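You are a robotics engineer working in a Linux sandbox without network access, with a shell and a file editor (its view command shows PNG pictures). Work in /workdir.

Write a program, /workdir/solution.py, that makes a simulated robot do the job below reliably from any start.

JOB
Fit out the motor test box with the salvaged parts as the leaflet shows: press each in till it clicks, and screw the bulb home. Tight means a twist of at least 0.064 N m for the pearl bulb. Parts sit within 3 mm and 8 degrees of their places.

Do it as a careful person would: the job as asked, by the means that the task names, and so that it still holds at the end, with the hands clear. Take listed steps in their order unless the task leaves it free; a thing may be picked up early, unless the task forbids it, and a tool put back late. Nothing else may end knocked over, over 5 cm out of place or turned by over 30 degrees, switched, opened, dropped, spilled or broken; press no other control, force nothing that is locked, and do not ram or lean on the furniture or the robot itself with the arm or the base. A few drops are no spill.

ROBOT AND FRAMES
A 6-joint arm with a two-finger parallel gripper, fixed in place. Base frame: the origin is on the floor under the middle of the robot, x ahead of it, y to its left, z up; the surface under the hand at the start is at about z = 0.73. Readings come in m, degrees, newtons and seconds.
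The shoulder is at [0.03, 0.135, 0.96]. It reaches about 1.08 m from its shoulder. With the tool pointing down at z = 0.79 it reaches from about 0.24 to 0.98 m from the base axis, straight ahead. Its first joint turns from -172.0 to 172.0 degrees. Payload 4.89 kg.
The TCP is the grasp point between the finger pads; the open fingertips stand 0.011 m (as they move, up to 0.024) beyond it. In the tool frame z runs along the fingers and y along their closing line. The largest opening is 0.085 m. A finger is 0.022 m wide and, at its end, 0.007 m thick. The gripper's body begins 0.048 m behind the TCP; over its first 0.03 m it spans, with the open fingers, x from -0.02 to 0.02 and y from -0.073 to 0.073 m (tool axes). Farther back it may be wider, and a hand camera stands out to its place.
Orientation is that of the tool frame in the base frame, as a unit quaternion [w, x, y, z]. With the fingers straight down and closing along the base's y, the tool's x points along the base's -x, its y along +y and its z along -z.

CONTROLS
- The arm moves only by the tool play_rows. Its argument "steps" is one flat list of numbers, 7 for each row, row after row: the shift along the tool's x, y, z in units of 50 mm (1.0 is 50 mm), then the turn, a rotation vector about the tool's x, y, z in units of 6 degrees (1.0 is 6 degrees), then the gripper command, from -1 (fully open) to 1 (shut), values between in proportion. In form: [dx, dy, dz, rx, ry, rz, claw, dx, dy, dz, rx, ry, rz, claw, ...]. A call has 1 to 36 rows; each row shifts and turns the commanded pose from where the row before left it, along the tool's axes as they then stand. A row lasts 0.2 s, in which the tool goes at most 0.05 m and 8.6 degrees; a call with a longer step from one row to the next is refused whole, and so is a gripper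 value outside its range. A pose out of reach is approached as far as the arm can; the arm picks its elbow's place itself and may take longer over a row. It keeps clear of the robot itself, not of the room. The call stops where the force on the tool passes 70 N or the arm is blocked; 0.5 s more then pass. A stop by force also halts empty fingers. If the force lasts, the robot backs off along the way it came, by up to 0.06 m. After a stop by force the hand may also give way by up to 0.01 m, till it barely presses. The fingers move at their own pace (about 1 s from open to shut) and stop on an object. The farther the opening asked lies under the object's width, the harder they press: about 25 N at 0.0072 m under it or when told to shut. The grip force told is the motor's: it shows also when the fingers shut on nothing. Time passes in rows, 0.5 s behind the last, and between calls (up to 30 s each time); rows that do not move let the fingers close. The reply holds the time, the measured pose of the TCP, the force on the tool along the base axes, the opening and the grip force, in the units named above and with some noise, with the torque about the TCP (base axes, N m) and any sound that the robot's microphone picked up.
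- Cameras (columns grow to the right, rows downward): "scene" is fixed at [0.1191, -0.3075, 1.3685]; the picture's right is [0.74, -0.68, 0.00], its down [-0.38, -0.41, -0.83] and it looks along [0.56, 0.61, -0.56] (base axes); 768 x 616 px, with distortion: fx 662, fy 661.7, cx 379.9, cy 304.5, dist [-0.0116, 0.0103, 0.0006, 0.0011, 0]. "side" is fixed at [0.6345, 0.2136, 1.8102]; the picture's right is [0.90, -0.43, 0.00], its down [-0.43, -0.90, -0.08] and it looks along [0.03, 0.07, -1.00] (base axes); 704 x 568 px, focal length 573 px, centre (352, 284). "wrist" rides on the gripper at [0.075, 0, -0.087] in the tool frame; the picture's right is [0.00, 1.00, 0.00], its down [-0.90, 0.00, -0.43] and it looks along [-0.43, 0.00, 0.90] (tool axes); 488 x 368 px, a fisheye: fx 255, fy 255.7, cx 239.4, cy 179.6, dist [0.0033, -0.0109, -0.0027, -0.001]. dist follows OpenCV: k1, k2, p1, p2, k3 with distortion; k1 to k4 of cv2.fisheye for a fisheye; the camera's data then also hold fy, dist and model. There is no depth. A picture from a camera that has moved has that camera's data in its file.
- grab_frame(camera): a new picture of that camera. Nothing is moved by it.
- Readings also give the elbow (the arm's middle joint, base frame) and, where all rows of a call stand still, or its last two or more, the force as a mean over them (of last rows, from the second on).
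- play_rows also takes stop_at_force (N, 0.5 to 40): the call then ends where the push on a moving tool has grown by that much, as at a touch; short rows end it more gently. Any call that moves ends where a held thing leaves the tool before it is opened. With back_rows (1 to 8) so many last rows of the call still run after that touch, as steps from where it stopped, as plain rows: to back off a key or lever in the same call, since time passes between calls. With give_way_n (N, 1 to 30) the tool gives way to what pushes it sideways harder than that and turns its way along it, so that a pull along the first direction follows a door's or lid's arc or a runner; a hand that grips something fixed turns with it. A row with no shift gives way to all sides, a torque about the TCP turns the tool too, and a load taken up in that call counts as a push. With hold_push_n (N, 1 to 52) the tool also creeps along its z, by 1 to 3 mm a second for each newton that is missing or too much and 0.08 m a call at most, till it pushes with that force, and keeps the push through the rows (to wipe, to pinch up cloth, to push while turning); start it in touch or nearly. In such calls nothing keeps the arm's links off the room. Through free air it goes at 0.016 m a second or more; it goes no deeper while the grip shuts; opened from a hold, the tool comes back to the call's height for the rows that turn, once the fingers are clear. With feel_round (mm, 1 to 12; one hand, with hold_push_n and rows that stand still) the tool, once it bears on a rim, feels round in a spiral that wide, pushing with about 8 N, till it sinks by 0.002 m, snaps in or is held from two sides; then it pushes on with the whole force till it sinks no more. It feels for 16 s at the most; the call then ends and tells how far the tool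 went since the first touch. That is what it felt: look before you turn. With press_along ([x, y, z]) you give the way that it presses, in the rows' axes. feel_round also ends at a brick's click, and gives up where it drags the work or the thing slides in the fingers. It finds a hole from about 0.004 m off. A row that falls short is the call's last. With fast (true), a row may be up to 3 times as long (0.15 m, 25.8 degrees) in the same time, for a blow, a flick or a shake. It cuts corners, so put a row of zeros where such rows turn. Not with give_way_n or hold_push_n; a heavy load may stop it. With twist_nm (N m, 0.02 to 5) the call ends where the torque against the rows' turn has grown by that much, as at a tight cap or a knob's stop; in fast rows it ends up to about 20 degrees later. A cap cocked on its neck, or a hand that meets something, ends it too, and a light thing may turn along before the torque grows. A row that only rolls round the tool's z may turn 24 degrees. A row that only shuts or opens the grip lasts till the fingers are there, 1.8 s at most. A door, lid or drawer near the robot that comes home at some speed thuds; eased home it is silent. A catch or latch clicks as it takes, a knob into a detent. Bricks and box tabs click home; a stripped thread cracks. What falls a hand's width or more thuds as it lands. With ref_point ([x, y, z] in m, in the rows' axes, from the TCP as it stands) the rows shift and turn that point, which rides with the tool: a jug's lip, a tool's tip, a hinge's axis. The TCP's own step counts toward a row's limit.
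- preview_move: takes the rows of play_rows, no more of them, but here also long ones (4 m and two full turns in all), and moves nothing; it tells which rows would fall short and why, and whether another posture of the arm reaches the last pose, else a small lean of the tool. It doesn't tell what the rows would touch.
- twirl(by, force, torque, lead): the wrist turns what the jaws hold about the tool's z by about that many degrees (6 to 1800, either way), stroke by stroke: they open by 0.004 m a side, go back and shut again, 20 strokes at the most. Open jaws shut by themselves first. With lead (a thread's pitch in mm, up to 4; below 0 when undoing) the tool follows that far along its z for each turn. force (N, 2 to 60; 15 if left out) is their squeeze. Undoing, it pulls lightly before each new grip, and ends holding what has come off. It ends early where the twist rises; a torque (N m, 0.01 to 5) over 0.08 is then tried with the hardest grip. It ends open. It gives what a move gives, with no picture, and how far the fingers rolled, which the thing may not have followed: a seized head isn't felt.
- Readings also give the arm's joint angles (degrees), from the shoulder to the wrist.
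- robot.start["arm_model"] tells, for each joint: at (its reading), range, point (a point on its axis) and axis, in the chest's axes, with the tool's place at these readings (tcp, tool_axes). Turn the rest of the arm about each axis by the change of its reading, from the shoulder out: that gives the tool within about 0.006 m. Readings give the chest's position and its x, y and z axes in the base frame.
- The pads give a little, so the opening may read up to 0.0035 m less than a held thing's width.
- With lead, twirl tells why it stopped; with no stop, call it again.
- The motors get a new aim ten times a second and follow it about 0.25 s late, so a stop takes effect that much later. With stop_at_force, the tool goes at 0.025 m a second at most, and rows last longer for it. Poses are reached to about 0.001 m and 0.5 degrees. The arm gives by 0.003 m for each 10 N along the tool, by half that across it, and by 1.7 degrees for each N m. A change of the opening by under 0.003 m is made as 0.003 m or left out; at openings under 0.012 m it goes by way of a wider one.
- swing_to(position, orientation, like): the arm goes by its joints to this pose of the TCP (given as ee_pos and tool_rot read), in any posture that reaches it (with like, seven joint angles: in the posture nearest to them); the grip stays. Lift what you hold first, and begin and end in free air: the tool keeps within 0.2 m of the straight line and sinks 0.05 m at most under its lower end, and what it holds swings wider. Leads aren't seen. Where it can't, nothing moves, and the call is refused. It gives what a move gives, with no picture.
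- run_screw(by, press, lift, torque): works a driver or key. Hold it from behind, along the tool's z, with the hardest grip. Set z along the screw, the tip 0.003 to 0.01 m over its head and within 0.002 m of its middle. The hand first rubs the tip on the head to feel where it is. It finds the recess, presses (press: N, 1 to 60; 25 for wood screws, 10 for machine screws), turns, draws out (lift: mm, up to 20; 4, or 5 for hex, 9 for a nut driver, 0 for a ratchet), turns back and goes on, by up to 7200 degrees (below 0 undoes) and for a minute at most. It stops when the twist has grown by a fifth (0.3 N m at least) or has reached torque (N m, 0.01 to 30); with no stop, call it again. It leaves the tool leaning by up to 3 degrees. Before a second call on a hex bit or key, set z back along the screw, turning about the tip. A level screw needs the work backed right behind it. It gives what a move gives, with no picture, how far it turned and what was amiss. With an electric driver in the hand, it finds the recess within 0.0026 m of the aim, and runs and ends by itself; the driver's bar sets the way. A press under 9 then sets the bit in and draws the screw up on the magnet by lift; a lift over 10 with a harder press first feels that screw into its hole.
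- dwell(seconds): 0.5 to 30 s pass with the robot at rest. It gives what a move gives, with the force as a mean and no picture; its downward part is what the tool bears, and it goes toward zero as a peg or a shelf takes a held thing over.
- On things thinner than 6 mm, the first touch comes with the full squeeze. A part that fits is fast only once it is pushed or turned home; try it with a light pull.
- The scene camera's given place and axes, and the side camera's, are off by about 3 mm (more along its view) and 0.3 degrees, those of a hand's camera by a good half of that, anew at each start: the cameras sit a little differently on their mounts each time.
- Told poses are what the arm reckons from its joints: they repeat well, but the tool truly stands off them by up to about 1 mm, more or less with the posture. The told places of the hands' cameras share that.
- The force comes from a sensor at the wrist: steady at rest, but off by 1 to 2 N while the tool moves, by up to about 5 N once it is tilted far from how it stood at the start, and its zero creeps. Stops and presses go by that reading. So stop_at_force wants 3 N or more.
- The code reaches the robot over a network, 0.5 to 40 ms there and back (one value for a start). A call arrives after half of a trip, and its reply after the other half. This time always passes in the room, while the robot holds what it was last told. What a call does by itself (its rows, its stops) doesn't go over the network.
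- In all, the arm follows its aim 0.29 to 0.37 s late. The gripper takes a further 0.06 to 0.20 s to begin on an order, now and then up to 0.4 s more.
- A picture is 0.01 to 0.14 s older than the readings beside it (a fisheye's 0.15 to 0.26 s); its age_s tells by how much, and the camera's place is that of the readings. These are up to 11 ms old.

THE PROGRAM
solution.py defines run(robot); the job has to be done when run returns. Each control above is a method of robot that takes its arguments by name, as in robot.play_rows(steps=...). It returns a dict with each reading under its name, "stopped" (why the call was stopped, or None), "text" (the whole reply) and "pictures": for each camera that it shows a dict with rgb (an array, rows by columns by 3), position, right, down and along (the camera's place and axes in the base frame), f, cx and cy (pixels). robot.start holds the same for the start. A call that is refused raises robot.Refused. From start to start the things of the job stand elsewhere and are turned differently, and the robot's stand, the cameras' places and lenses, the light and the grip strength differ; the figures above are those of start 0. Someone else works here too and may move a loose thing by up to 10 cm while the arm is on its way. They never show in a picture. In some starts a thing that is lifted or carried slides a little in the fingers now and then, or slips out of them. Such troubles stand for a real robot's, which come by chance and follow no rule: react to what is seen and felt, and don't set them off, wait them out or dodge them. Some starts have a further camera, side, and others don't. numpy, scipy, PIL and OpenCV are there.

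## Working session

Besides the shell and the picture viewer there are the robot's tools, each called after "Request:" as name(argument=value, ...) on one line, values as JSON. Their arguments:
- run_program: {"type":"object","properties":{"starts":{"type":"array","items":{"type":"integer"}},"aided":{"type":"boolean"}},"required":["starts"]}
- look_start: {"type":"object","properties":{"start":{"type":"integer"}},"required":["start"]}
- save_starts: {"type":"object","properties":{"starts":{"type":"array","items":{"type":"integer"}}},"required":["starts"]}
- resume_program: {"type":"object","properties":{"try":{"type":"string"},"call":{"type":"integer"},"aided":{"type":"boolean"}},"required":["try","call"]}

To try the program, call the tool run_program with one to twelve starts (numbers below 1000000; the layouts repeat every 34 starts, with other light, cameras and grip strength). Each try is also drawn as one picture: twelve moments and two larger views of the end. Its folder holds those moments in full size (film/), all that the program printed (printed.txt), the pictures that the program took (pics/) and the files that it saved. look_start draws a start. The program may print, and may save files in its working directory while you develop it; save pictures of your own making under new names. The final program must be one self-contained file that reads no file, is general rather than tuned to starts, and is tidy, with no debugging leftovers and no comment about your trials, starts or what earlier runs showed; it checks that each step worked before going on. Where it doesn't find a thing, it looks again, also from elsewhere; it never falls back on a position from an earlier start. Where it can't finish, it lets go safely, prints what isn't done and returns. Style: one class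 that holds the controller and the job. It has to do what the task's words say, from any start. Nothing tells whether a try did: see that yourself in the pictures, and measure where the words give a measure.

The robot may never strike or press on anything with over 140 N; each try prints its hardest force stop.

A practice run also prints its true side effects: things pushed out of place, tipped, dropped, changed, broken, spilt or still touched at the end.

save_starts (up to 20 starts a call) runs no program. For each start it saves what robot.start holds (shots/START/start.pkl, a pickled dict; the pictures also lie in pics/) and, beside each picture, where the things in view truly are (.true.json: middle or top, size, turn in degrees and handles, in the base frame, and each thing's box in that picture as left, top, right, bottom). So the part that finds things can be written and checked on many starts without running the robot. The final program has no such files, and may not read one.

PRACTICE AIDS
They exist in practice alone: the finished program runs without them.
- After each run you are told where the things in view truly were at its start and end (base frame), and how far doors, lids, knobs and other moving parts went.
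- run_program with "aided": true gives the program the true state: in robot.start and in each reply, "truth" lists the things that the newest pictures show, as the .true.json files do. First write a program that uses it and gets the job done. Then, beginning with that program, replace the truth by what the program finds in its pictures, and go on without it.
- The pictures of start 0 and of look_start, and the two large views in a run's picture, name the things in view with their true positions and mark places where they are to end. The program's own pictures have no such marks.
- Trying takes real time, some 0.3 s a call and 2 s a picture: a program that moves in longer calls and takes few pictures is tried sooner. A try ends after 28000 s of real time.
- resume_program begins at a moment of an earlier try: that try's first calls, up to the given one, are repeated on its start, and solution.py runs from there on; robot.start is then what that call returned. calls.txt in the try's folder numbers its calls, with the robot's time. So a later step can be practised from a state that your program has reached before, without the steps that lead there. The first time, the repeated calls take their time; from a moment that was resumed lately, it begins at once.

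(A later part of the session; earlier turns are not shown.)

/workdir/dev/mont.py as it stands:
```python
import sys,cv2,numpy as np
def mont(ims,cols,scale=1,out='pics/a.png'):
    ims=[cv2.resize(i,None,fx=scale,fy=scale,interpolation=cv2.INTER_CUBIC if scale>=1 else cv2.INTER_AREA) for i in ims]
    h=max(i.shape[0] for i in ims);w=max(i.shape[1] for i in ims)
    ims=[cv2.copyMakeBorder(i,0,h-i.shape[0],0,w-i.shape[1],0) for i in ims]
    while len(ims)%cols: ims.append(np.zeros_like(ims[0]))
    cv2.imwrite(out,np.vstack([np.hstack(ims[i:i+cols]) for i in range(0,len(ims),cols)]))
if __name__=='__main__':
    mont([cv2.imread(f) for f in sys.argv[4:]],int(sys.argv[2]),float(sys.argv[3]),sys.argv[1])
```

```bash
cd /workdir && cat src/10_geometry.py src/20_things.py
```

```text
"""Fit out the motor test box: plug in the salvaged parts in the leaflet's order, screw in the bulb.

Poses are 4 x 4 matrices and lengths are metres; the tables of dimensions are in millimetres.
"""
from collections import namedtuple
from functools import lru_cache
from itertools import product
from types import SimpleNamespace

import cv2
import numpy as np
from scipy.optimize import least_squares
from scipy.spatial.transform import Rotation

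MM = 0.001
UP = np.array([0.0, 0.0, 1.0])


# ---------------------------------------------------------------- poses and solids

Solid = namedtuple("Solid", "pose half form")


def frame(at=(0, 0, 0), turn=(0, 0, 0)):
    """Pose, or stack of poses, from places and rotation vectors in degrees."""
    at, turn = np.broadcast_arrays(np.asarray(at, float), np.asarray(turn, float))
    pose = np.zeros(at.shape[:-1] + (4, 4))
    pose[..., :3, :3] = Rotation.from_rotvec(np.radians(turn)).as_matrix()
    pose[..., :3, 3] = at
    pose[..., 3, 3] = 1
    return pose


def about(axis, degrees):
    """Turn, or stack of turns, about the axis "x", "y" or "z"."""
    return frame(turn=np.multiply.outer(degrees, np.eye(3)["xyz".index(axis)]))


def turn_of(pose):
    return Rotation.from_matrix(pose[..., :3, :3]).as_rotvec(degrees=True)


def angle_between(first, second):
    trace = (first[..., :3, :3] * second[..., :3, :3]).sum((-1, -2))
    return np.degrees(np.arccos(np.clip((trace - 1) / 2, -1, 1)))


def inverse(pose):
    return np.linalg.inv(pose)


def shifted(pose, by):
    """The pose moved along the axes of the base."""
    return frame(by) @ pose


def carry(pose, points):
    """Points given in a frame, or in each of a stack of frames, in the frame's parent."""
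    return points @ np.swapaxes(pose[..., :3, :3], -1, -2) + pose[..., None, :3, 3]


def length(vectors):
    return np.sqrt(np.einsum("...i,...i", vectors, vectors))


def unit(vectors):
    return vectors / np.maximum(length(vectors), 1e-12)[..., None]


def lattice(*axes):
    """All combinations of the given values, one to a row."""
    return np.stack(np.meshgrid(*axes, indexing="ij"), -1).reshape(-1, len(axes))


def block(x, y, deep, wide, foot, top, form="box"):
    """Upright box, rod or ball from millimetres."""
    return Solid(frame(np.array([x, y, (foot + top) / 2]) * MM),
                 np.array([deep, wide, top - foot]) * MM / 2, form)


def placed(pose, solids):
    return [solid._replace(pose=pose @ solid.pose) for solid in solids]


def distance(solid, points):
    """Signed distance of points from a solid."""
    local = np.abs((points - solid.pose[:3, 3]) @ solid.pose[:3, :3])
    if solid.form == "ball":
        return length(local) - solid.half[0]
    if solid.form == "rod":
        local[..., 0], local[..., 1] = np.hypot(local[..., 0], local[..., 1]), 0
    local -= solid.half
    deepest = np.maximum(np.maximum(local[..., 0], local[..., 1]), local[..., 2])
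    return length(np.maximum(local, 0)) + np.minimum(deepest, 0)


def gaps(points, solids, limit=0.03):
    """Distance of each point from the nearest solid, cut off at the limit."""
    flat = points.reshape(-1, 3)
    x, y, z = np.ascontiguousarray(flat.T)
    least = np.full(len(flat), float(limit))
    low, high = flat.min(0, initial=np.inf), flat.max(0, initial=-np.inf)
    for solid in solids:
        reach = np.abs(solid.pose[:3, :3]) @ solid.half + limit
        start, end = solid.pose[:3, 3] - reach, solid.pose[:3, 3] + reach
        if (start < high).all() and (end > low).all():
            near = np.flatnonzero((z < end[2]) & (y > start[1]) & (y < end[1])
                                  & (x > start[0]) & (x < end[0]))
            least[near] = np.minimum(least[near], distance(solid, flat[near]))
    return least.reshape(points.shape[:-1])


def ray_depth(solid, origin, rays):
    """How far unit rays go until they meet a solid; infinite where they miss it."""
    start = (origin - solid.pose[:3, 3]) @ solid.pose[:3, :3]
    way = solid.pose[:3, :3].T @ rays.T + 1e-12
    curved = {"box": 0, "rod": 2, "ball": 3}[solid.form]
    enter, leave = np.zeros(len(rays)), np.full(len(rays), np.inf)
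    if curved:
        a, b = (way[:curved] ** 2).sum(0), start[:curved] @ way[:curved]
        root = np.sqrt(np.maximum(b * b - a * (start[:curved] @ start[:curved] - solid.half[0] ** 2), 0))
        enter, leave = np.maximum((-b - root) / a, 0), (-b + root) / a
    for axis in range(curved, 3):
        middle, span = -start[axis] / way[axis], solid.half[axis] / np.abs(way[axis])
        enter, leave = np.maximum(enter, middle - span), np.minimum(leave, middle + span)
    return np.where(enter < leave, enter, np.inf)


def cast(solids, origin, rays):
    """Depth and index of the first solid along each unit ray."""
    flat = rays.reshape(-1, 3)
    depth, index = np.full(len(flat), np.inf), np.full(len(flat), -1)
    for number, solid in enumerate(solids):
        offset = solid.pose[:3, 3] - origin
        tangent = offset @ offset - solid.half @ solid.half
        near = np.flatnonzero(flat @ offset > (np.sqrt(tangent) if tangent > 0 else -np.inf))
        if len(near):
            found = ray_depth(solid, origin, flat[near])
            closer = found < depth[near]
            depth[near[closer]], index[near[closer]] = found[closer], number
    return depth.reshape(rays.shape[:-1]), index.reshape(rays.shape[:-1])


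def skin(solid, spacing):
    """Points spread over the surface of a solid."""
    counts = np.maximum(np.ceil(2 * solid.half / spacing - 1e-6), 1 if solid.form == "box" else 2)
    points = lattice(*[np.linspace(-1, 1, int(count) + 1) for count in counts])
    points = points[np.abs(points).max(1) > 0.999]
    curved = {"box": 0, "rod": 2, "ball": 3}[solid.form]
    if curved:
        points[:, :curved] = unit(points[:, :curved]) * np.abs(points[:, :curved]).max(1)[:, None]
    return carry(solid.pose, points * solid.half)


# ---------------------------------------------------------------- arm and hand

SHOULDER = np.array([0.06, 0.0, 0.96])
UPPER_ARM, FOREARM, WRIST_ASIDE, WRIST_AHEAD, TOOL_LENGTH = 0.425, 0.392, 0.134, 0.1, 0.242
JOINT_RANGE = np.radians([(-165, 165), (-90, 105), (16, 150), (-60, 235), (22, 158), (-168, 168)])
FULL_OPENING = 0.085
PAD_WIDTH, PAD_LENGTH = 0.022, 0.0375
DOWN = about("y", 180)
CAMERA_MOUNT = frame((0.075, 0, -0.087)) @ about("y", -25.55) @ about("z", 90)


def arm_joints(tool):
    """Joint angles, elbow up, for a tool pose or a stack of them."""
    along = tool[..., :3, 2]
    wrist = tool[..., :3, 3] - TOOL_LENGTH * along - SHOULDER
    radius = np.maximum(length(wrist[..., :2]), WRIST_ASIDE)
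    pan = np.arctan2(wrist[..., 1], wrist[..., 0]) - np.arcsin(WRIST_ASIDE / radius)
    out = np.stack([np.cos(pan), np.sin(pan), 0 * pan], -1)
    aside = np.cross(UP, out)
    link = unit(np.cross(along, aside))
    end = wrist - WRIST_AHEAD * link
    ahead, height = (end * out).sum(-1), end[..., 2]
    bend = np.arccos(np.clip((ahead ** 2 + height ** 2 - UPPER_ARM ** 2 - FOREARM ** 2)
                             / (2 * UPPER_ARM * FOREARM), -1, 1))
    lift = np.arctan2(ahead, height) - np.arctan2(FOREARM * np.sin(bend), UPPER_ARM + FOREARM * np.cos(bend))
    pitch = lift + bend + np.arctan2(link[..., 2], (link * out).sum(-1))
    swing = np.arccos(np.clip((along * aside).sum(-1), -1, 1))
    roll = np.arctan2((link * tool[..., :3, 1]).sum(-1), -(link * tool[..., :3, 0]).sum(-1))
    return np.stack([pan, lift, bend, pitch, swing, roll], -1)


def arm_pose(joints):
    """Tool poses, and the middles of balls that enclose forearm and wrist, for rows of joint angles."""
    pan, lift, bend, pitch, swing, roll = joints.T[..., None]
    out = np.hstack([np.cos(pan), np.sin(pan), 0 * pan])
    aside = np.cross(UP, out)
    elbow = SHOULDER + UPPER_ARM * (np.sin(lift) * out + np.cos(lift) * UP)
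    end = elbow + FOREARM * (np.sin(lift + bend) * out + np.cos(lift + bend) * UP)
    link = np.cos(pitch - lift - bend) * out + np.sin(pitch - lift - bend) * UP
    wrist = end + WRIST_ASIDE * aside + WRIST_AHEAD * link
    along = np.cos(swing) * aside + np.sin(swing) * np.cross(aside, link)
    across = np.cross(along, link)
    tool = frame(wrist + TOOL_LENGTH * along)
    tool[:, :3, :3] = np.stack([-np.cos(roll) * link - np.sin(roll) * across,
                                np.sin(roll) * link - np.cos(roll) * across, along], -1)
    balls = ([end + share * (elbow - end) for share in (0.15, 0.3, 0.45, 0.6, 0.8, 1)]
             + [end + step * aside for step in (-0.025, 0.01, 0.05, 0.09)]
             + [wrist - step * link for step in (0.125, 0.09, 0.045)]
             + [wrist + step * along for step in (-0.025, 0.01, 0.05, 0.09)])
    return tool, np.stack(balls, 1)


def reachable(tool):
    joints = arm_joints(tool)
    return ((joints > JOINT_RANGE[:, 0]) & (joints < JOINT_RANGE[:, 1])).all(-1)


def tip_reach(opening):
    """How far the fingertips stand beyond the TCP; they swing on links."""
    return np.sqrt(0.0575 ** 2 - (opening / 2 - 0.0057) ** 2) - 0.033


@lru_cache(maxsize=None)
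def hand_solids(opening_mm):
    """The gripper in the tool frame: the two pads, their backs, the links, the body, the camera."""
    def link(start, end, deep, thick):
        (y0, z0), (y1, z1) = start, end
        pose = frame(np.array([0, y0 + y1, z0 + z1]) * MM / 2, (np.degrees(np.arctan2(y0 - y1, z1 - z0)), 0, 0))
        return Solid(pose, np.array([deep, thick, np.hypot(y1 - y0, z1 - z0) + thick]) * MM / 2, "box")

    face, tip = opening_mm / 2, tip_reach(opening_mm * MM) / MM
    crank = 0.68 - 0.8 * opening_mm / 85
    inner, outer = (face + 7.5, tip - 44.5), (face + 25.5, tip - 51)
    knee = (30.6 + 31.7 * np.cos(crank), -83.5 + 31.7 * np.sin(crank))
    finger = [block(0, face + 3.75, 22, 7.5, tip - 37.5, tip),
              block(0, face + 10, 15, 7, tip - 40, tip - 17),
              link(inner, outer, 28, 13), link((13.2, -77.5), inner, 39, 12),
              link(knee, outer, 28, 12), link((30.6, -83.5), knee, 28, 16)]
    pairs = [solid for pair in zip(finger, placed(about("z", 180), finger)) for solid in pair]
    return pairs + [block(0, 0, 60, 76, -92, -60), block(0, 0, 82, 82, -150, -85, "rod"),
                    block(-45, 0, 24, 36, -135, -88), block(55, 0, 40, 22, -130, -98),
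                    *placed(CAMERA_MOUNT, [block(0, 0, 44, 28, -26, -1)])]


@lru_cache(maxsize=None)
def hand_points(opening_mm):
    """Surface points of the fingers, and of the rest of the hand."""
    solids = hand_solids(opening_mm)
    return (np.vstack([skin(solid, 0.0076) for solid in solids[:4]]),
            np.vstack([skin(solid, 0.02) for solid in solids[4:]]))


# ---------------------------------------------------------------- the things of the job
# The rig's frame lies on the table under the middle of the box, x towards the leaflet. A part's frame
# lies between the tips of its pins and has the rig's axes when the part sits in its socket.

TABLE_HEIGHT = 0.73
PIN_LENGTH = 0.012
SOCKET_TOP, LAMP_SOCKET_TOP, HOLDER_TOP = 61, 75, 26

# kind, x, y, width
SOCKETS = [("jumper link", -68, 94, 34), ("jumper link", -68, -88, 34),
           ("fuse", -5, 10, 44), ("fuse", -5, 66, 44), ("fuse", -5, 122, 44),
           ("blue relay", -5, -122, 30), ("black relay", -5, -55, 36), ("pilot light", 62, -122, 28),
           ("yellow capacitor", 62, -55, 30), ("grey capacitor", 62, 20, 38)]
LAMP_SOCKET = (62, 105)

# kind, x, y, depth, width, turn of a part that stands in it
HOLDERS = [("jumper link", -100, -215, 26, 34, 0), ("jumper link", -10, 290, 34, 26, 90),
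           ("fuse", -10, -215, 45, 26, 0), ("fuse", 80, -290, 45, 26, 0), ("fuse", -100, 290, 45, 26, 0),
           ("blue relay", -10, -290, 26, 26, 90), ("black relay", -10, 215, 29, 28, 0),
           ("pilot light", -100, 215, 26, 27, 0), ("yellow capacitor", 80, -215, 26, 26, 90),
           ("grey capacitor", 80, 290, 26, 26, 0), ("bulb", 80, 215, 38, 38, 0)]

LEAFLET_WIDTH, LEAFLET_HEIGHT, LEAFLET_LEAN = 420, 300, 28


def rig_solids():
    """The fixed things in the rig's frame, by the way they look."""
    return {
        "table": [block(0, 0, 1600, 3000, -100, 0)],
        "board": [block(-10, 0, 290, 650, -20, 12)],
        "holder": [block(x, y, deep, wide, 0, HOLDER_TOP + 4 * (kind == "bulb"))
                   for kind, x, y, deep, wide, _ in HOLDERS],
        "case": [block(0, 0, 200, 320, 0, 47)],
        "socket": [block(x, y, wide, wide, 30, SOCKET_TOP) for _, x, y, wide in SOCKETS]
        + [block(*LAMP_SOCKET, 37, 37, 30, LAMP_SOCKET_TOP, "rod"), block(*LAMP_SOCKET, 45, 45, 30, 55, "rod")],
        "wall": [block(480, 0, 200, 3000, -100, 1500)],
    }


def leaflet_solids():
    """The leaning sheet and its foot, from the middle of the sheet's lower edge."""
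    return (placed(about("y", LEAFLET_LEAN), [block(10, 0, 20, LEAFLET_WIDTH, 0, LEAFLET_HEIGHT)])
            + [block(98, 0, 190, LEAFLET_WIDTH, -10, 3)])
```

```bash
cd /workdir && cat src/30_camera.py src/50_paths.py
```

```text
# ---------------------------------------------------------------- cameras

Lens = namedtuple("Lens", "focal centre dist fisheye size")


def lens_of(picture):
    return Lens((picture["f"], picture.get("fy", picture["f"])), (picture["cx"], picture["cy"]),
                tuple(picture.get("dist", (0,) * 5)), picture.get("model") == "fisheye",
                picture["rgb"].shape[1::-1])


def fixed_view(picture):
    """A picture of a camera that stands in the room."""
    pose = frame(picture["position"])
    pose[:3, :3] = np.column_stack([picture["right"], picture["down"], picture["along"]])
    return SimpleNamespace(rgb=picture["rgb"], lens=lens_of(picture), pose=pose,
                           clear=np.ones(picture["rgb"].shape[:2], np.float32))


def fisheye_radius(lens, angle):
    return angle * np.polyval([*lens.dist[3::-1], 1], angle * angle)


def project(lens, pose, points):
    """Pixels at which a camera sees points."""
    x, y, z = np.moveaxis((points - pose[:3, 3]) @ pose[:3, :3], -1, 0)
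    if lens.fisheye:
        radius = np.hypot(x, y) + 1e-12
        scale = fisheye_radius(lens, np.minimum(np.arctan2(radius, z), 1.4)) / radius
        x, y = x * scale, y * scale
    else:
        k1, k2, p1, p2, k3 = lens.dist
        x, y = np.clip([x / np.maximum(z, 1e-6), y / np.maximum(z, 1e-6)], -1.2, 1.2)
        square = x * x + y * y
        scale = np.polyval([k3, k2, k1, 1], square)
        x, y = (x * scale + 2 * p1 * x * y + p2 * (square + 2 * x * x),
                y * scale + 2 * p2 * x * y + p1 * (square + 2 * y * y))
    return np.stack([x, y], -1) * lens.focal + lens.centre


@lru_cache(maxsize=None)
def fisheye_rays(lens):
    """Unit ray of every pixel, in the camera's frame."""
    spread = (np.stack(np.meshgrid(*map(np.arange, lens.size)), -1) - lens.centre) / lens.focal
    angles = np.linspace(0, 1.4, 500)
    angle = np.interp(length(spread), fisheye_radius(lens, angles), angles)[..., None]
    return np.concatenate([unit(spread) * np.sin(angle), np.cos(angle)], -1)


def sample(image, pixels, method=cv2.INTER_LINEAR):
    """Values of an image at a two-dimensional array of pixels; zero outside it."""
    return cv2.remap(image, pixels.astype(np.float32), None, method)


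def blur(image, sigma):
    return cv2.GaussianBlur(image.astype(np.float32), (0, 0), sigma)


def grow(mask, pixels):
    kernel = cv2.getStructuringElement(cv2.MORPH_ELLIPSE, (2 * pixels + 1,) * 2)
    return cv2.dilate(mask.astype(np.uint8), kernel) > 0


def peaks(curves):
    """Place, to a fraction of a step, and height of the highest value in each row."""
    rows, best = np.arange(len(curves)), curves[:, 1:-1].argmax(1) + 1
    before, top, after = curves[rows, best - 1], curves[rows, best], curves[rows, best + 1]
    return best + np.clip((before - after) / (2 * (before + after) - 4 * top - 1e-9), -1, 1), top


# ---------------------------------------------------------------- finding the box and the leaflet

def search_rig(view, guess, reach, turns, step):
    """Best match of the pattern of pale sockets on the dark case: its quality and the rig's pose."""
    def plane(half_x, half_y):
        xs, ys = (np.arange(-round(half / step), round(half / step) + 1) * step for half in (half_x, half_y))
        return lattice(xs, ys, [(SOCKET_TOP - 1) * MM]).reshape(len(xs), len(ys), 3)

    pattern = blur(gaps(plane(0.095, 0.155), rig_solids()["socket"]) < 0, 1)
    ground = plane(reach + 0.095, reach + 0.155)
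    pale = np.sqrt(blur(view.rgb[..., 2], 0.8))
    best = (-1.0, guess)
    for turned in guess @ about("z", turns):
        top = sample(pale, project(view.lens, inverse(turned) @ view.pose, ground))
        match = cv2.matchTemplate(top, pattern, cv2.TM_CCOEFF_NORMED)
        match[cv2.matchTemplate(top, pattern, cv2.TM_CCOEFF) < 0.2 * pattern.size] = 0
        if match.max() > best[0]:
            cell = np.unravel_index(match.argmax(), match.shape) - (np.array(match.shape) - 1) / 2
            best = (float(match.max()), turned @ frame((*cell * step, 0)))
    return best


def socket_edges():
    """Points on the upper edges of the sockets, the edges' directions and their outward normals."""
    rows = []
    for (_, x, y, wide), side in product(SOCKETS, about("z", [0, 90, 180, 270])):
        outward, along = side[:3, 0], side[:3, 1]
        for share in np.linspace(-0.38, 0.38, 6):
            point = (x, y, SOCKET_TOP) + outward * (wide / 2 + 0.25) + along * wide * share
            rows.append((point * MM, along, outward))
    return np.swapaxes(rows, 0, 1)


def calibrate(views, rig, mount):
    """Fit the rig's pose and the hand camera's mount to the sockets' edges; also the misfit in pixels."""
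    points, along, outward = socket_edges()

    def changed(x):
        return rig @ frame(x[:3] * MM, (0, 0, x[3])), mount @ frame(x[4:7] * MM, x[7:])

    def find_edges(view, x, reach):
        new_rig, new_mount = changed(x)
        camera = inverse(new_rig) @ view.tool @ new_mount
        pixels, ahead, outside = (project(view.lens, camera, points + step * MM) for step in (0, along, outward))
        normal = unit(ahead - pixels)[:, ::-1] * (1, -1)
        normal *= np.sign(((outside - pixels) * normal).sum(1))[:, None]
        steps = np.arange(-reach - 1, reach + 1.01, 0.25)
        line = pixels[:, None] + steps[:, None] * normal[:, None]
        profile = sample(blur(view.rgb.mean(2), 0.7), line, cv2.INTER_CUBIC)
        place, drop = peaks(profile[:, :-6] - profile[:, 6:])
        seen = (drop > 12) & (sample(view.clear, line).min(1) > 0.99)
        return seen, (pixels + (steps[3] + place[:, None] / 4) * normal)[seen], normal[seen]

    def misfit(x, edges):
        new_rig, new_mount = changed(x)
        errors = [((project(view.lens, inverse(new_rig) @ view.tool @ new_mount, points[seen]) - pixels)
                   * normal).sum(1) for view, (seen, pixels, normal) in zip(views, edges)]
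        return np.concatenate(errors + [x[4:7] * 0.3, x[7:] * 2])

    x = np.zeros(10)
    for reach in (6, 4, 2, 2):
        fit = least_squares(misfit, x, loss="soft_l1", f_scale=0.3,
                            args=([find_edges(view, x, reach) for view in views],))
        x = fit.x
    enough = len(fit.fun) > len(points) * len(views) / 3
    return *changed(x), np.median(np.abs(fit.fun)) if enough else np.inf


def search_leaflet(views, guess, reach, step):
    """Pose near the guess at which the sheet's border is palest against its surroundings, and how clearly."""
    half, height = LEAFLET_WIDTH * MM / 2, LEAFLET_HEIGHT * MM
    border = np.array([(0, y, z, 0, 0, way) for y in np.linspace(-half, half, 16)[1:-1]
                       for z, way in ((0, -1), (height, 1))]
                      + [(0, way * half, z, 0, way, 0) for z in np.linspace(0, height, 14)[1:-1] for way in (-1, 1)])
    band = border[:, 3:] * max(step, 0.002)
    points = carry(about("y", LEAFLET_LEAN), np.vstack([border[:, :3] - band, border[:, :3] + band]))
    x, y, turn = lattice(*[np.arange(-count, count + 1) * step for count in reach]).T
    poses = guess @ frame(np.column_stack([x, y, 0 * x])) @ about("z", np.degrees(turn / half))
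    total, count = np.zeros(len(poses)), 0
    for view in views:
        pixels = project(view.lens, view.pose, carry(poses, points))
        inside, outside = np.split(sample(np.log(blur(view.rgb[..., 2], 0.8) + 10), pixels), 2, 1)
        seen = np.minimum(*np.split(sample(view.clear, pixels), 2, 1)) > 0.99
        total, count = total + (np.clip(inside - outside, -0.6, 0.6) * seen).sum(1), count + seen.sum(1)
    best = total.argmax()
    return poses[best], total[best] / max(count[best], 10)


# ---------------------------------------------------------------- paths and viewpoints

ROW_SHIFT, ROW_TURN = 0.045, 8.0
ARM_RADIUS = 0.058


def clearance(tools, opening, solids, load=None, limit=0.03):
    """Least gap between the solids and the hand, the arm or the load's points, for each tool pose."""
    fingers, rest = hand_points(round(opening / MM))
    fine = fingers if load is None else np.vstack([fingers, load])
    balls = arm_pose(arm_joints(tools))[1]
    return np.min([gaps(carry(tools, fine), solids, limit).min(1),
                   gaps(carry(tools, rest), solids, limit + 0.002).min(1) - 0.002,
                   gaps(balls, solids, limit + ARM_RADIUS).min(1) - ARM_RADIUS], 0)


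def straight(start, goal, shift=ROW_SHIFT):
    """Evenly spaced poses on the straight line to the goal."""
    way, turn = goal[:3, 3] - start[:3, 3], turn_of(inverse(start) @ goal)
    count = int(max(length(way) / shift, length(turn) / ROW_TURN)) + 1
    shares = np.arange(1, count + 1)[:, None] / count
    return frame(shares * way) @ start @ frame(turn=shares * turn)


def by_joints(start, goal, pace=1.0):
    """Poses to the goal with all joints turning evenly, spaced by a share of the longest row."""
    first, last = arm_joints(start), arm_joints(goal)
    shares = np.linspace(0, 1, 41)
    dense = arm_pose(first + shares[:, None] * (last - first))[0]
    rows = np.maximum(length(np.diff(dense[:, :3, 3], axis=0)) / ROW_SHIFT,
                      angle_between(dense[:-1], dense[1:]) / ROW_TURN)
    progress = np.r_[0, np.cumsum(rows + 1e-9)] / pace
    shares = np.interp(np.linspace(0, progress[-1], int(progress[-1]) + 2)[1:], progress, shares)
    return arm_pose(first + shares[:, None] * (last - first))[0]


def travel_time(start, goals):
    turns = np.degrees(np.abs(arm_joints(goals)[..., 5] - arm_joints(start)[..., 5]))
    return 0.2 * np.maximum(length(goals[..., :3, 3] - start[..., :3, 3]) / ROW_SHIFT,
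                            np.maximum(angle_between(start, goals), turns - 30) / ROW_TURN)


def raised(tool, height, inward=0.0):
    """The pose lifted to a height and drawn towards the robot, as far as the reach demands."""
    tool = shifted(tool, UP * max(height - tool[2, 3], 0))
    home = unit((SHOULDER - tool[:3, 3]) * (1, 1, 0))
    choices = shifted(tool, np.outer(inward + np.arange(0, 0.2, 0.005), home))
    return choices[(arm_joints(choices)[:, 2] > np.radians(12)).argmax()]


def route(start, goal, opening, solids, load):
    """Stations of the lowest free way to the goal, or None."""
    needed = min(0.016, clearance(np.array([start, goal]), opening, solids, load).min() - 0.002)
    base = min(start[2, 3], goal[2, 3])
    for inward, rise in product((0, 0.1), (0, 0.03, 0.06, 0.09, 0.12, 0.16, 0.22)):
        stations = [start]
        for pose in (raised(start, base + rise), raised(start, base + rise, inward),
                     raised(goal, base + rise, inward), raised(goal, base + rise), goal):
            if not np.allclose(pose, stations[-1], atol=1e-5):
                stations.append(pose)
        if all(clearance(by_joints(*leg, 0.4), opening, solids, load).min() > needed
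               for leg in zip(stations, stations[1:])):
            return stations[1:]
    return None


def viewpoints(target):
    """Tool poses from which the hand camera has the target in the open part of its picture."""
    turns = (about("z", np.arange(0, 360, 22.5))[:, None] @ about("y", [-42, -32, -18, 0, 15]) @ DOWN)
    rays = unit(np.array([(0, -0.35, 1), (0, 0, 1), (0, 0.25, 1), (0.45, -0.15, 1), (-0.45, -0.15, 1)]))
    spots = carry(CAMERA_MOUNT, np.vstack([rays * far for far in (0.12, 0.15, 0.19, 0.25)]))
    return (frame(target) @ turns.reshape(-1, 1, 4, 4) @ frame(-spots)).reshape(-1, 4, 4)


def share_in_sight(points, eyes, solids):
    """Share of the points that is in sight from each of the eyes."""
    return np.mean([cast(solids, point, unit(eyes - point))[0] > length(eyes - point) for point in points], 0)
```

```bash
cd /workdir && cat src/70_control.py dev/h_collect.py dev/load.py
```

```text
# ---------------------------------------------------------------- controller and job

class BoxFitter:
    """Drives the robot and does the job. A step that does not work out raises RuntimeError."""

    def __init__(self, robot):
        self.robot = robot
        self.mount = CAMERA_MOUNT
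        self.rig = self.leaflet = self.held = None
        self.parts, self.views, self.hand_masks = [], [], {}
        self.claw = -1.0
        self.sounds = ""
        self.read(robot.start)
        self.aim = self.tool

    # ------------------------------------------------------------ moving

    def read(self, reply):
        self.tool = frame(reply["ee_pos"])
        self.tool[:3, :3] = Rotation.from_quat(np.roll(reply["tool_rot"], -1)).as_matrix()
        self.opening = reply["opening"]
        self.force = np.array(reply.get("mean force", reply["ft_force"]))
        self.sounds += str(reply.get("heard", ""))
        return reply

    def play(self, poses, **options):
        """Run the tool through the poses, a row for each; returns why it stopped early, or None."""
        for first in range(0, len(poses), 36):
            steps = []
            for pose in poses[first:first + 36]:
                step, self.aim = inverse(self.aim) @ pose, pose
                steps += [*(step[:3, 3] / 0.05).tolist(), *(turn_of(step) / 6).tolist(), self.claw]
            reply = self.read(self.robot.play_rows(steps=steps, **options))
            if reply["stopped"] or "hold_push_n" in options:
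                self.aim = self.tool
                return reply["stopped"]
        drift = inverse(self.aim) @ self.tool
        self.aim = self.aim @ frame(0.25 * drift[:3, 3], 0.25 * turn_of(drift))
        return None

    def slide(self, goal, shift=0.02, **options):
        """Move in a straight line."""
        return self.play([*straight(self.aim, goal, shift), goal], **options)

    def travel(self, goal):
        """Move to the goal by a way that keeps clear of everything known."""
        load = None if self.held is None else carry(self.held.grip, KINDS[self.held.kind].points)
        stations = route(self.aim, goal, self.opening, self.obstacles(self.held), load)
        if stations is None:
            raise RuntimeError("there is no free way")
        poses = [self.aim]
        for station in stations:
            poses += [*by_joints(poses[-1], station), station]
        stopped = self.play(poses[1:] + [goal])
        if stopped or length(self.tool[:3, 3] - goal[:3, 3]) > 0.004 or angle_between(self.tool, goal) > 2:
            self.aim = self.tool
            raise RuntimeError(f"the arm did not arrive ({stopped})")

    def set_opening(self, opening):
        self.claw = float(np.clip(1 - 2 * opening / FULL_OPENING, -1, 1))
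        self.play([self.aim])

    def obstacles(self, *apart):
        """All known solids, apart from those of the given parts."""
        solids = placed(self.rig, sum(rig_solids().values(), [])) + placed(self.leaflet, leaflet_solids())
        for part in self.parts:
            if part.pose is not None and not any(part is other for other in apart):
                solids += placed(part.pose, KINDS[part.kind].bulk)
        return solids

    # ------------------------------------------------------------ looking

    def look(self):
        """Take a picture with the hand camera and keep it."""
        picture = self.robot.grab_frame(camera="wrist")["pictures"]["wrist"]
        lens, opening = lens_of(picture), round(self.opening / MM)
        if opening not in self.hand_masks:
            rays = fisheye_rays(lens)
            hand = cast(hand_solids(opening)[:13], self.mount[:3, 3], rays @ self.mount[:3, :3].T)[1]
            hidden = grow(hand >= 0, 2) | grow(hand >= 2, 5) | (rays[..., 2] < np.cos(0.96))
            self.hand_masks[opening] = 1 - hidden.astype(np.float32)
        self.views.append(SimpleNamespace(rgb=picture["rgb"], lens=lens, tool=self.tool,
                                          pose=self.tool @ self.mount, clear=self.hand_masks[opening]))
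        return self.views[-1]

    def look_from(self, tool):
        """Look from the nearest free pose above the given one or nearer to the robot."""
        choices = np.array([raised(tool, tool[2, 3] + rise, inward)
                            for inward, rise in product((0, 0.02, 0.05, 0.1), (0, 0.03, 0.06))])
        free = reachable(choices) & (clearance(choices, self.opening, self.obstacles()) > 0.025)
        if free.any():
            self.travel(choices[free.argmax()])
            self.look()

    def look_at(self, points, screens, earlier):
        """Look at points past the screens, from close by and from another side than the earlier eyes."""
        target = points.mean(0)
        tools = viewpoints(target)
        tools = tools[reachable(tools)]
        eyes = (tools @ self.mount)[:, :3, 3]
        apart = np.ones(len(tools))
        for eye in earlier:
            apart = np.minimum(apart, length(unit(eyes - target) - unit(eye - target)) / 0.85)
        worth = share_in_sight(points, eyes, screens) * (0.1 + apart) * (0.15 / length(eyes - target)) ** 0.6
        order = np.argsort(-worth / (1 + 0.08 * travel_time(self.aim, tools)))
        order = order[worth[order] > 0.05]
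        for batch in np.array_split(order, len(order) // 60 + 1):
            free = batch[clearance(tools[batch], self.opening, self.obstacles()) > 0.014] if len(batch) else []
            if len(free):
                self.travel(tools[free[0]])
                return self.look()
        return None

    def find_rig(self):
        """Find box and leaflet from afar, then measure them, and the camera's mount, from close by."""
        pictures = self.robot.start["pictures"]
        for swing in (0, -25, 50):
            if swing:
                self.slide(about("z", swing) @ self.aim, ROW_SHIFT)
                pictures = {name: self.robot.grab_frame(camera=name)["pictures"][name] for name in pictures}
            views = [fixed_view(picture) for picture in pictures.values()]
            found = [search_rig(view, frame((0.55, 0.15, TABLE_HEIGHT)), 0.7, np.arange(-180, 180, 6), 0.006)
                     for view in views]
            best = np.argmax([quality for quality, _ in found])
            quality, self.rig = search_rig(views[best], found[best][1], 0.02, np.arange(-4, 5), 0.003)
            if quality > 0.65 and self.measure_rig(views):
                return
        raise RuntimeError("the test box was not found")

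    def measure_rig(self, far_views):
        self.leaflet, _ = search_leaflet(far_views, self.rig @ frame((0.2, 0, 0)), (7, 25, 5), 0.01)
        self.views = []
        for yaw, lean, y, far in ((0, 0, 0, 0.3), (-80, 22, -0.06, 0.22), (0, -20, 0, 0.22), (80, 22, 0.06, 0.22)):
            spot = carry(CAMERA_MOUNT, np.array([(0, -0.1 * far, far)]))[0]
            self.look_from(self.rig @ frame((-0.01, y, SOCKET_TOP * MM), (0, 0, yaw))
                           @ about("y", lean) @ DOWN @ frame(-spot))
        if len(self.views) < 3:
            return False
        _, rig = search_rig(self.views[0], self.rig, 0.024, np.arange(-3, 3.1, 0.5), 0.0015)
        rig, mount, misfit = calibrate(self.views, rig, CAMERA_MOUNT)
        if misfit > 0.5:
            return False
        self.rig, self.mount, self.hand_masks = rig, mount, {}
        for view in self.views:
            view.pose = view.tool @ mount
        return True

    def sweep(self):
        """Look down on the whole working area."""
        for x, y in ((0.1, 0.17), (0.1, 0.36), (-0.13, 0.33), (-0.13, 0.11),
                     (-0.13, -0.11), (-0.13, -0.33), (0.1, -0.36), (0.1, -0.17), (0.1, 0)):
            self.look_from(self.rig @ frame((x, y, 0.2)) @ DOWN)
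        self.leaflet, _ = search_leaflet(self.views[-13:], self.leaflet, (6, 6, 4), 0.004)
        self.leaflet, _ = search_leaflet(self.views[-13:], self.leaflet, (4, 4, 4), 0.001)

import pickle,time,traceback
cv2.setNumThreads(1)
KINDS={}
def run(robot):
    f=BoxFitter(robot); T=[t for t in robot.start['truth'] if t['size'][0]<.1]; t0=time.time(); marks=[]
    try:
        f.find_rig(); print(f.rig[:3,3],turn_of(f.rig),(inverse(CAMERA_MOUNT)@f.mount)[:3,3],turn_of(inverse(CAMERA_MOUNT)@f.mount))
        f.sweep(); marks.append(len(f.views))
        for i,t in enumerate(T):
            d=1000*(np.hypot(*t['size'][:2]) if t['tilt']==0 else np.linalg.norm(t['size']))
            KINDS[i]=SimpleNamespace(bulk=[block(0,0,d,d,0,(t['foot_top_z'][1]-.73)*1000,'rod')]); f.parts.append(SimpleNamespace(kind=i,pose=frame((*t['centre'][:2],.73)),t=t))
        todo=list(f.parts)
        while todo:
            p=min(todo,key=lambda p:length(p.pose[:2,3]-f.tool[:2,3])); todo=[q for q in todo if q is not p]; c=np.array([p.t['centre']])
            for k in range(3):
                eyes=[]
                for v in f.views:
                    e=v.pose[:3,3]
                    if length(e-c[0])<.24 and sample(v.clear,project(v.lens,v.pose,c+lattice(*[[-.012,.012]]*3))[None]).min()>.9 and share_in_sight(c,e[None],f.obstacles(p))[0] and all(length(unit(e-c[0])-unit(o-c[0]))>.45 for o in eyes): eyes.append(e)
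                if len(eyes)>=3: break
                f.look_at(c+lattice([-.01,.01],[-.01,.01],[0]),f.obstacles(p),eyes)
            if p.t['tilt']<45 and p.t['name'] in('grey capacitor','yellow capacitor','green pilot light') and abs(p.t['foot_top_z'][0]-.744)>.0005:
                z=p.t['foot_top_z'][0]; w=p.t['size'][0]*1000; eyes=[]
                pts=np.r_[c[0,:2],z+.004]+lattice([-.003,.003],[-.003,.003],[-.002,.002])
                for k in range(2):
                    v=f.look_at(pts,f.obstacles(p)+placed(frame((*c[0,:2],z)),[block(0,0,w,w,12,50,'rod')]),eyes)
                    if v is None: print('no low view',p.t['name']); break
                    eyes.append(v.pose[:3,3])
        f.travel(raised(f.aim,.95,.02))
    except Exception: traceback.print_exc()
    pickle.dump(dict(views=[dict(rgb=v.rgb,lens=tuple(v.lens),tool=v.tool,pose=v.pose) for v in f.views],clear=f.views[-1].clear,rig=f.rig,leaflet=f.leaflet,mount=f.mount,truth=robot.start['truth'],end=robot.grab_frame(camera='scene')['truth'],marks=marks),open('data.pkl','wb'))
    print(len(f.views),'views',time.time()-t0,time.process_time()); print(' '*1500)
import glob,sys,os,pickle,json,time
sys.path.insert(0,'/workdir/dev')
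_src=''.join(open(f).read() for f in sorted(glob.glob('/workdir/src/*.py')))
open('/workdir/dev/_all.py','w').write(_src)
import _all as S
from _all import *
from mont import mont
np.set_printoptions(precision=4,suppress=True,linewidth=200)
cv2.setNumThreads(1)
def start(s): return pickle.load(open(f'/workdir/shots/{s}/start.pkl','rb'))
def truth0(s):
    seen={}
    for c in ('scene','side','wrist'):
        for t in json.load(open(f'/workdir/shots/{s}/pics/000_{c}.true.json'))['things']: seen[(t['name'],tuple(t['centre']))]=t
    return list(seen.values())
def wire(im,view,solids,col=(255,255,0),k=1,off=(0,0)):
    for s in solids:
        if s.form=='box':
            c=lattice(*[[-1,1]]*3); segs=[np.linspace(a,b,12) for i,a in enumerate(c) for b in c[:i] if np.abs(a-b).sum()==2]
        else:
            a=np.linspace(0,2*np.pi,30); segs=[np.c_[np.cos(a),np.sin(a),0*a+z] for z in ((-1,1) if s.form=='rod' else (0,))]
        for g in segs:
            uv=(project(view.lens,view.pose,carry(s.pose,g*s.half))-off+.5)*k-.5
            cv2.polylines(im,[np.round(uv*8).astype(np.int32)],False,col,1,cv2.LINE_AA,3)
def big(rgb,k): return cv2.resize(np.ascontiguousarray(rgb[...,::-1]),None,fx=k,fy=k,interpolation=cv2.INTER_CUBIC)
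```

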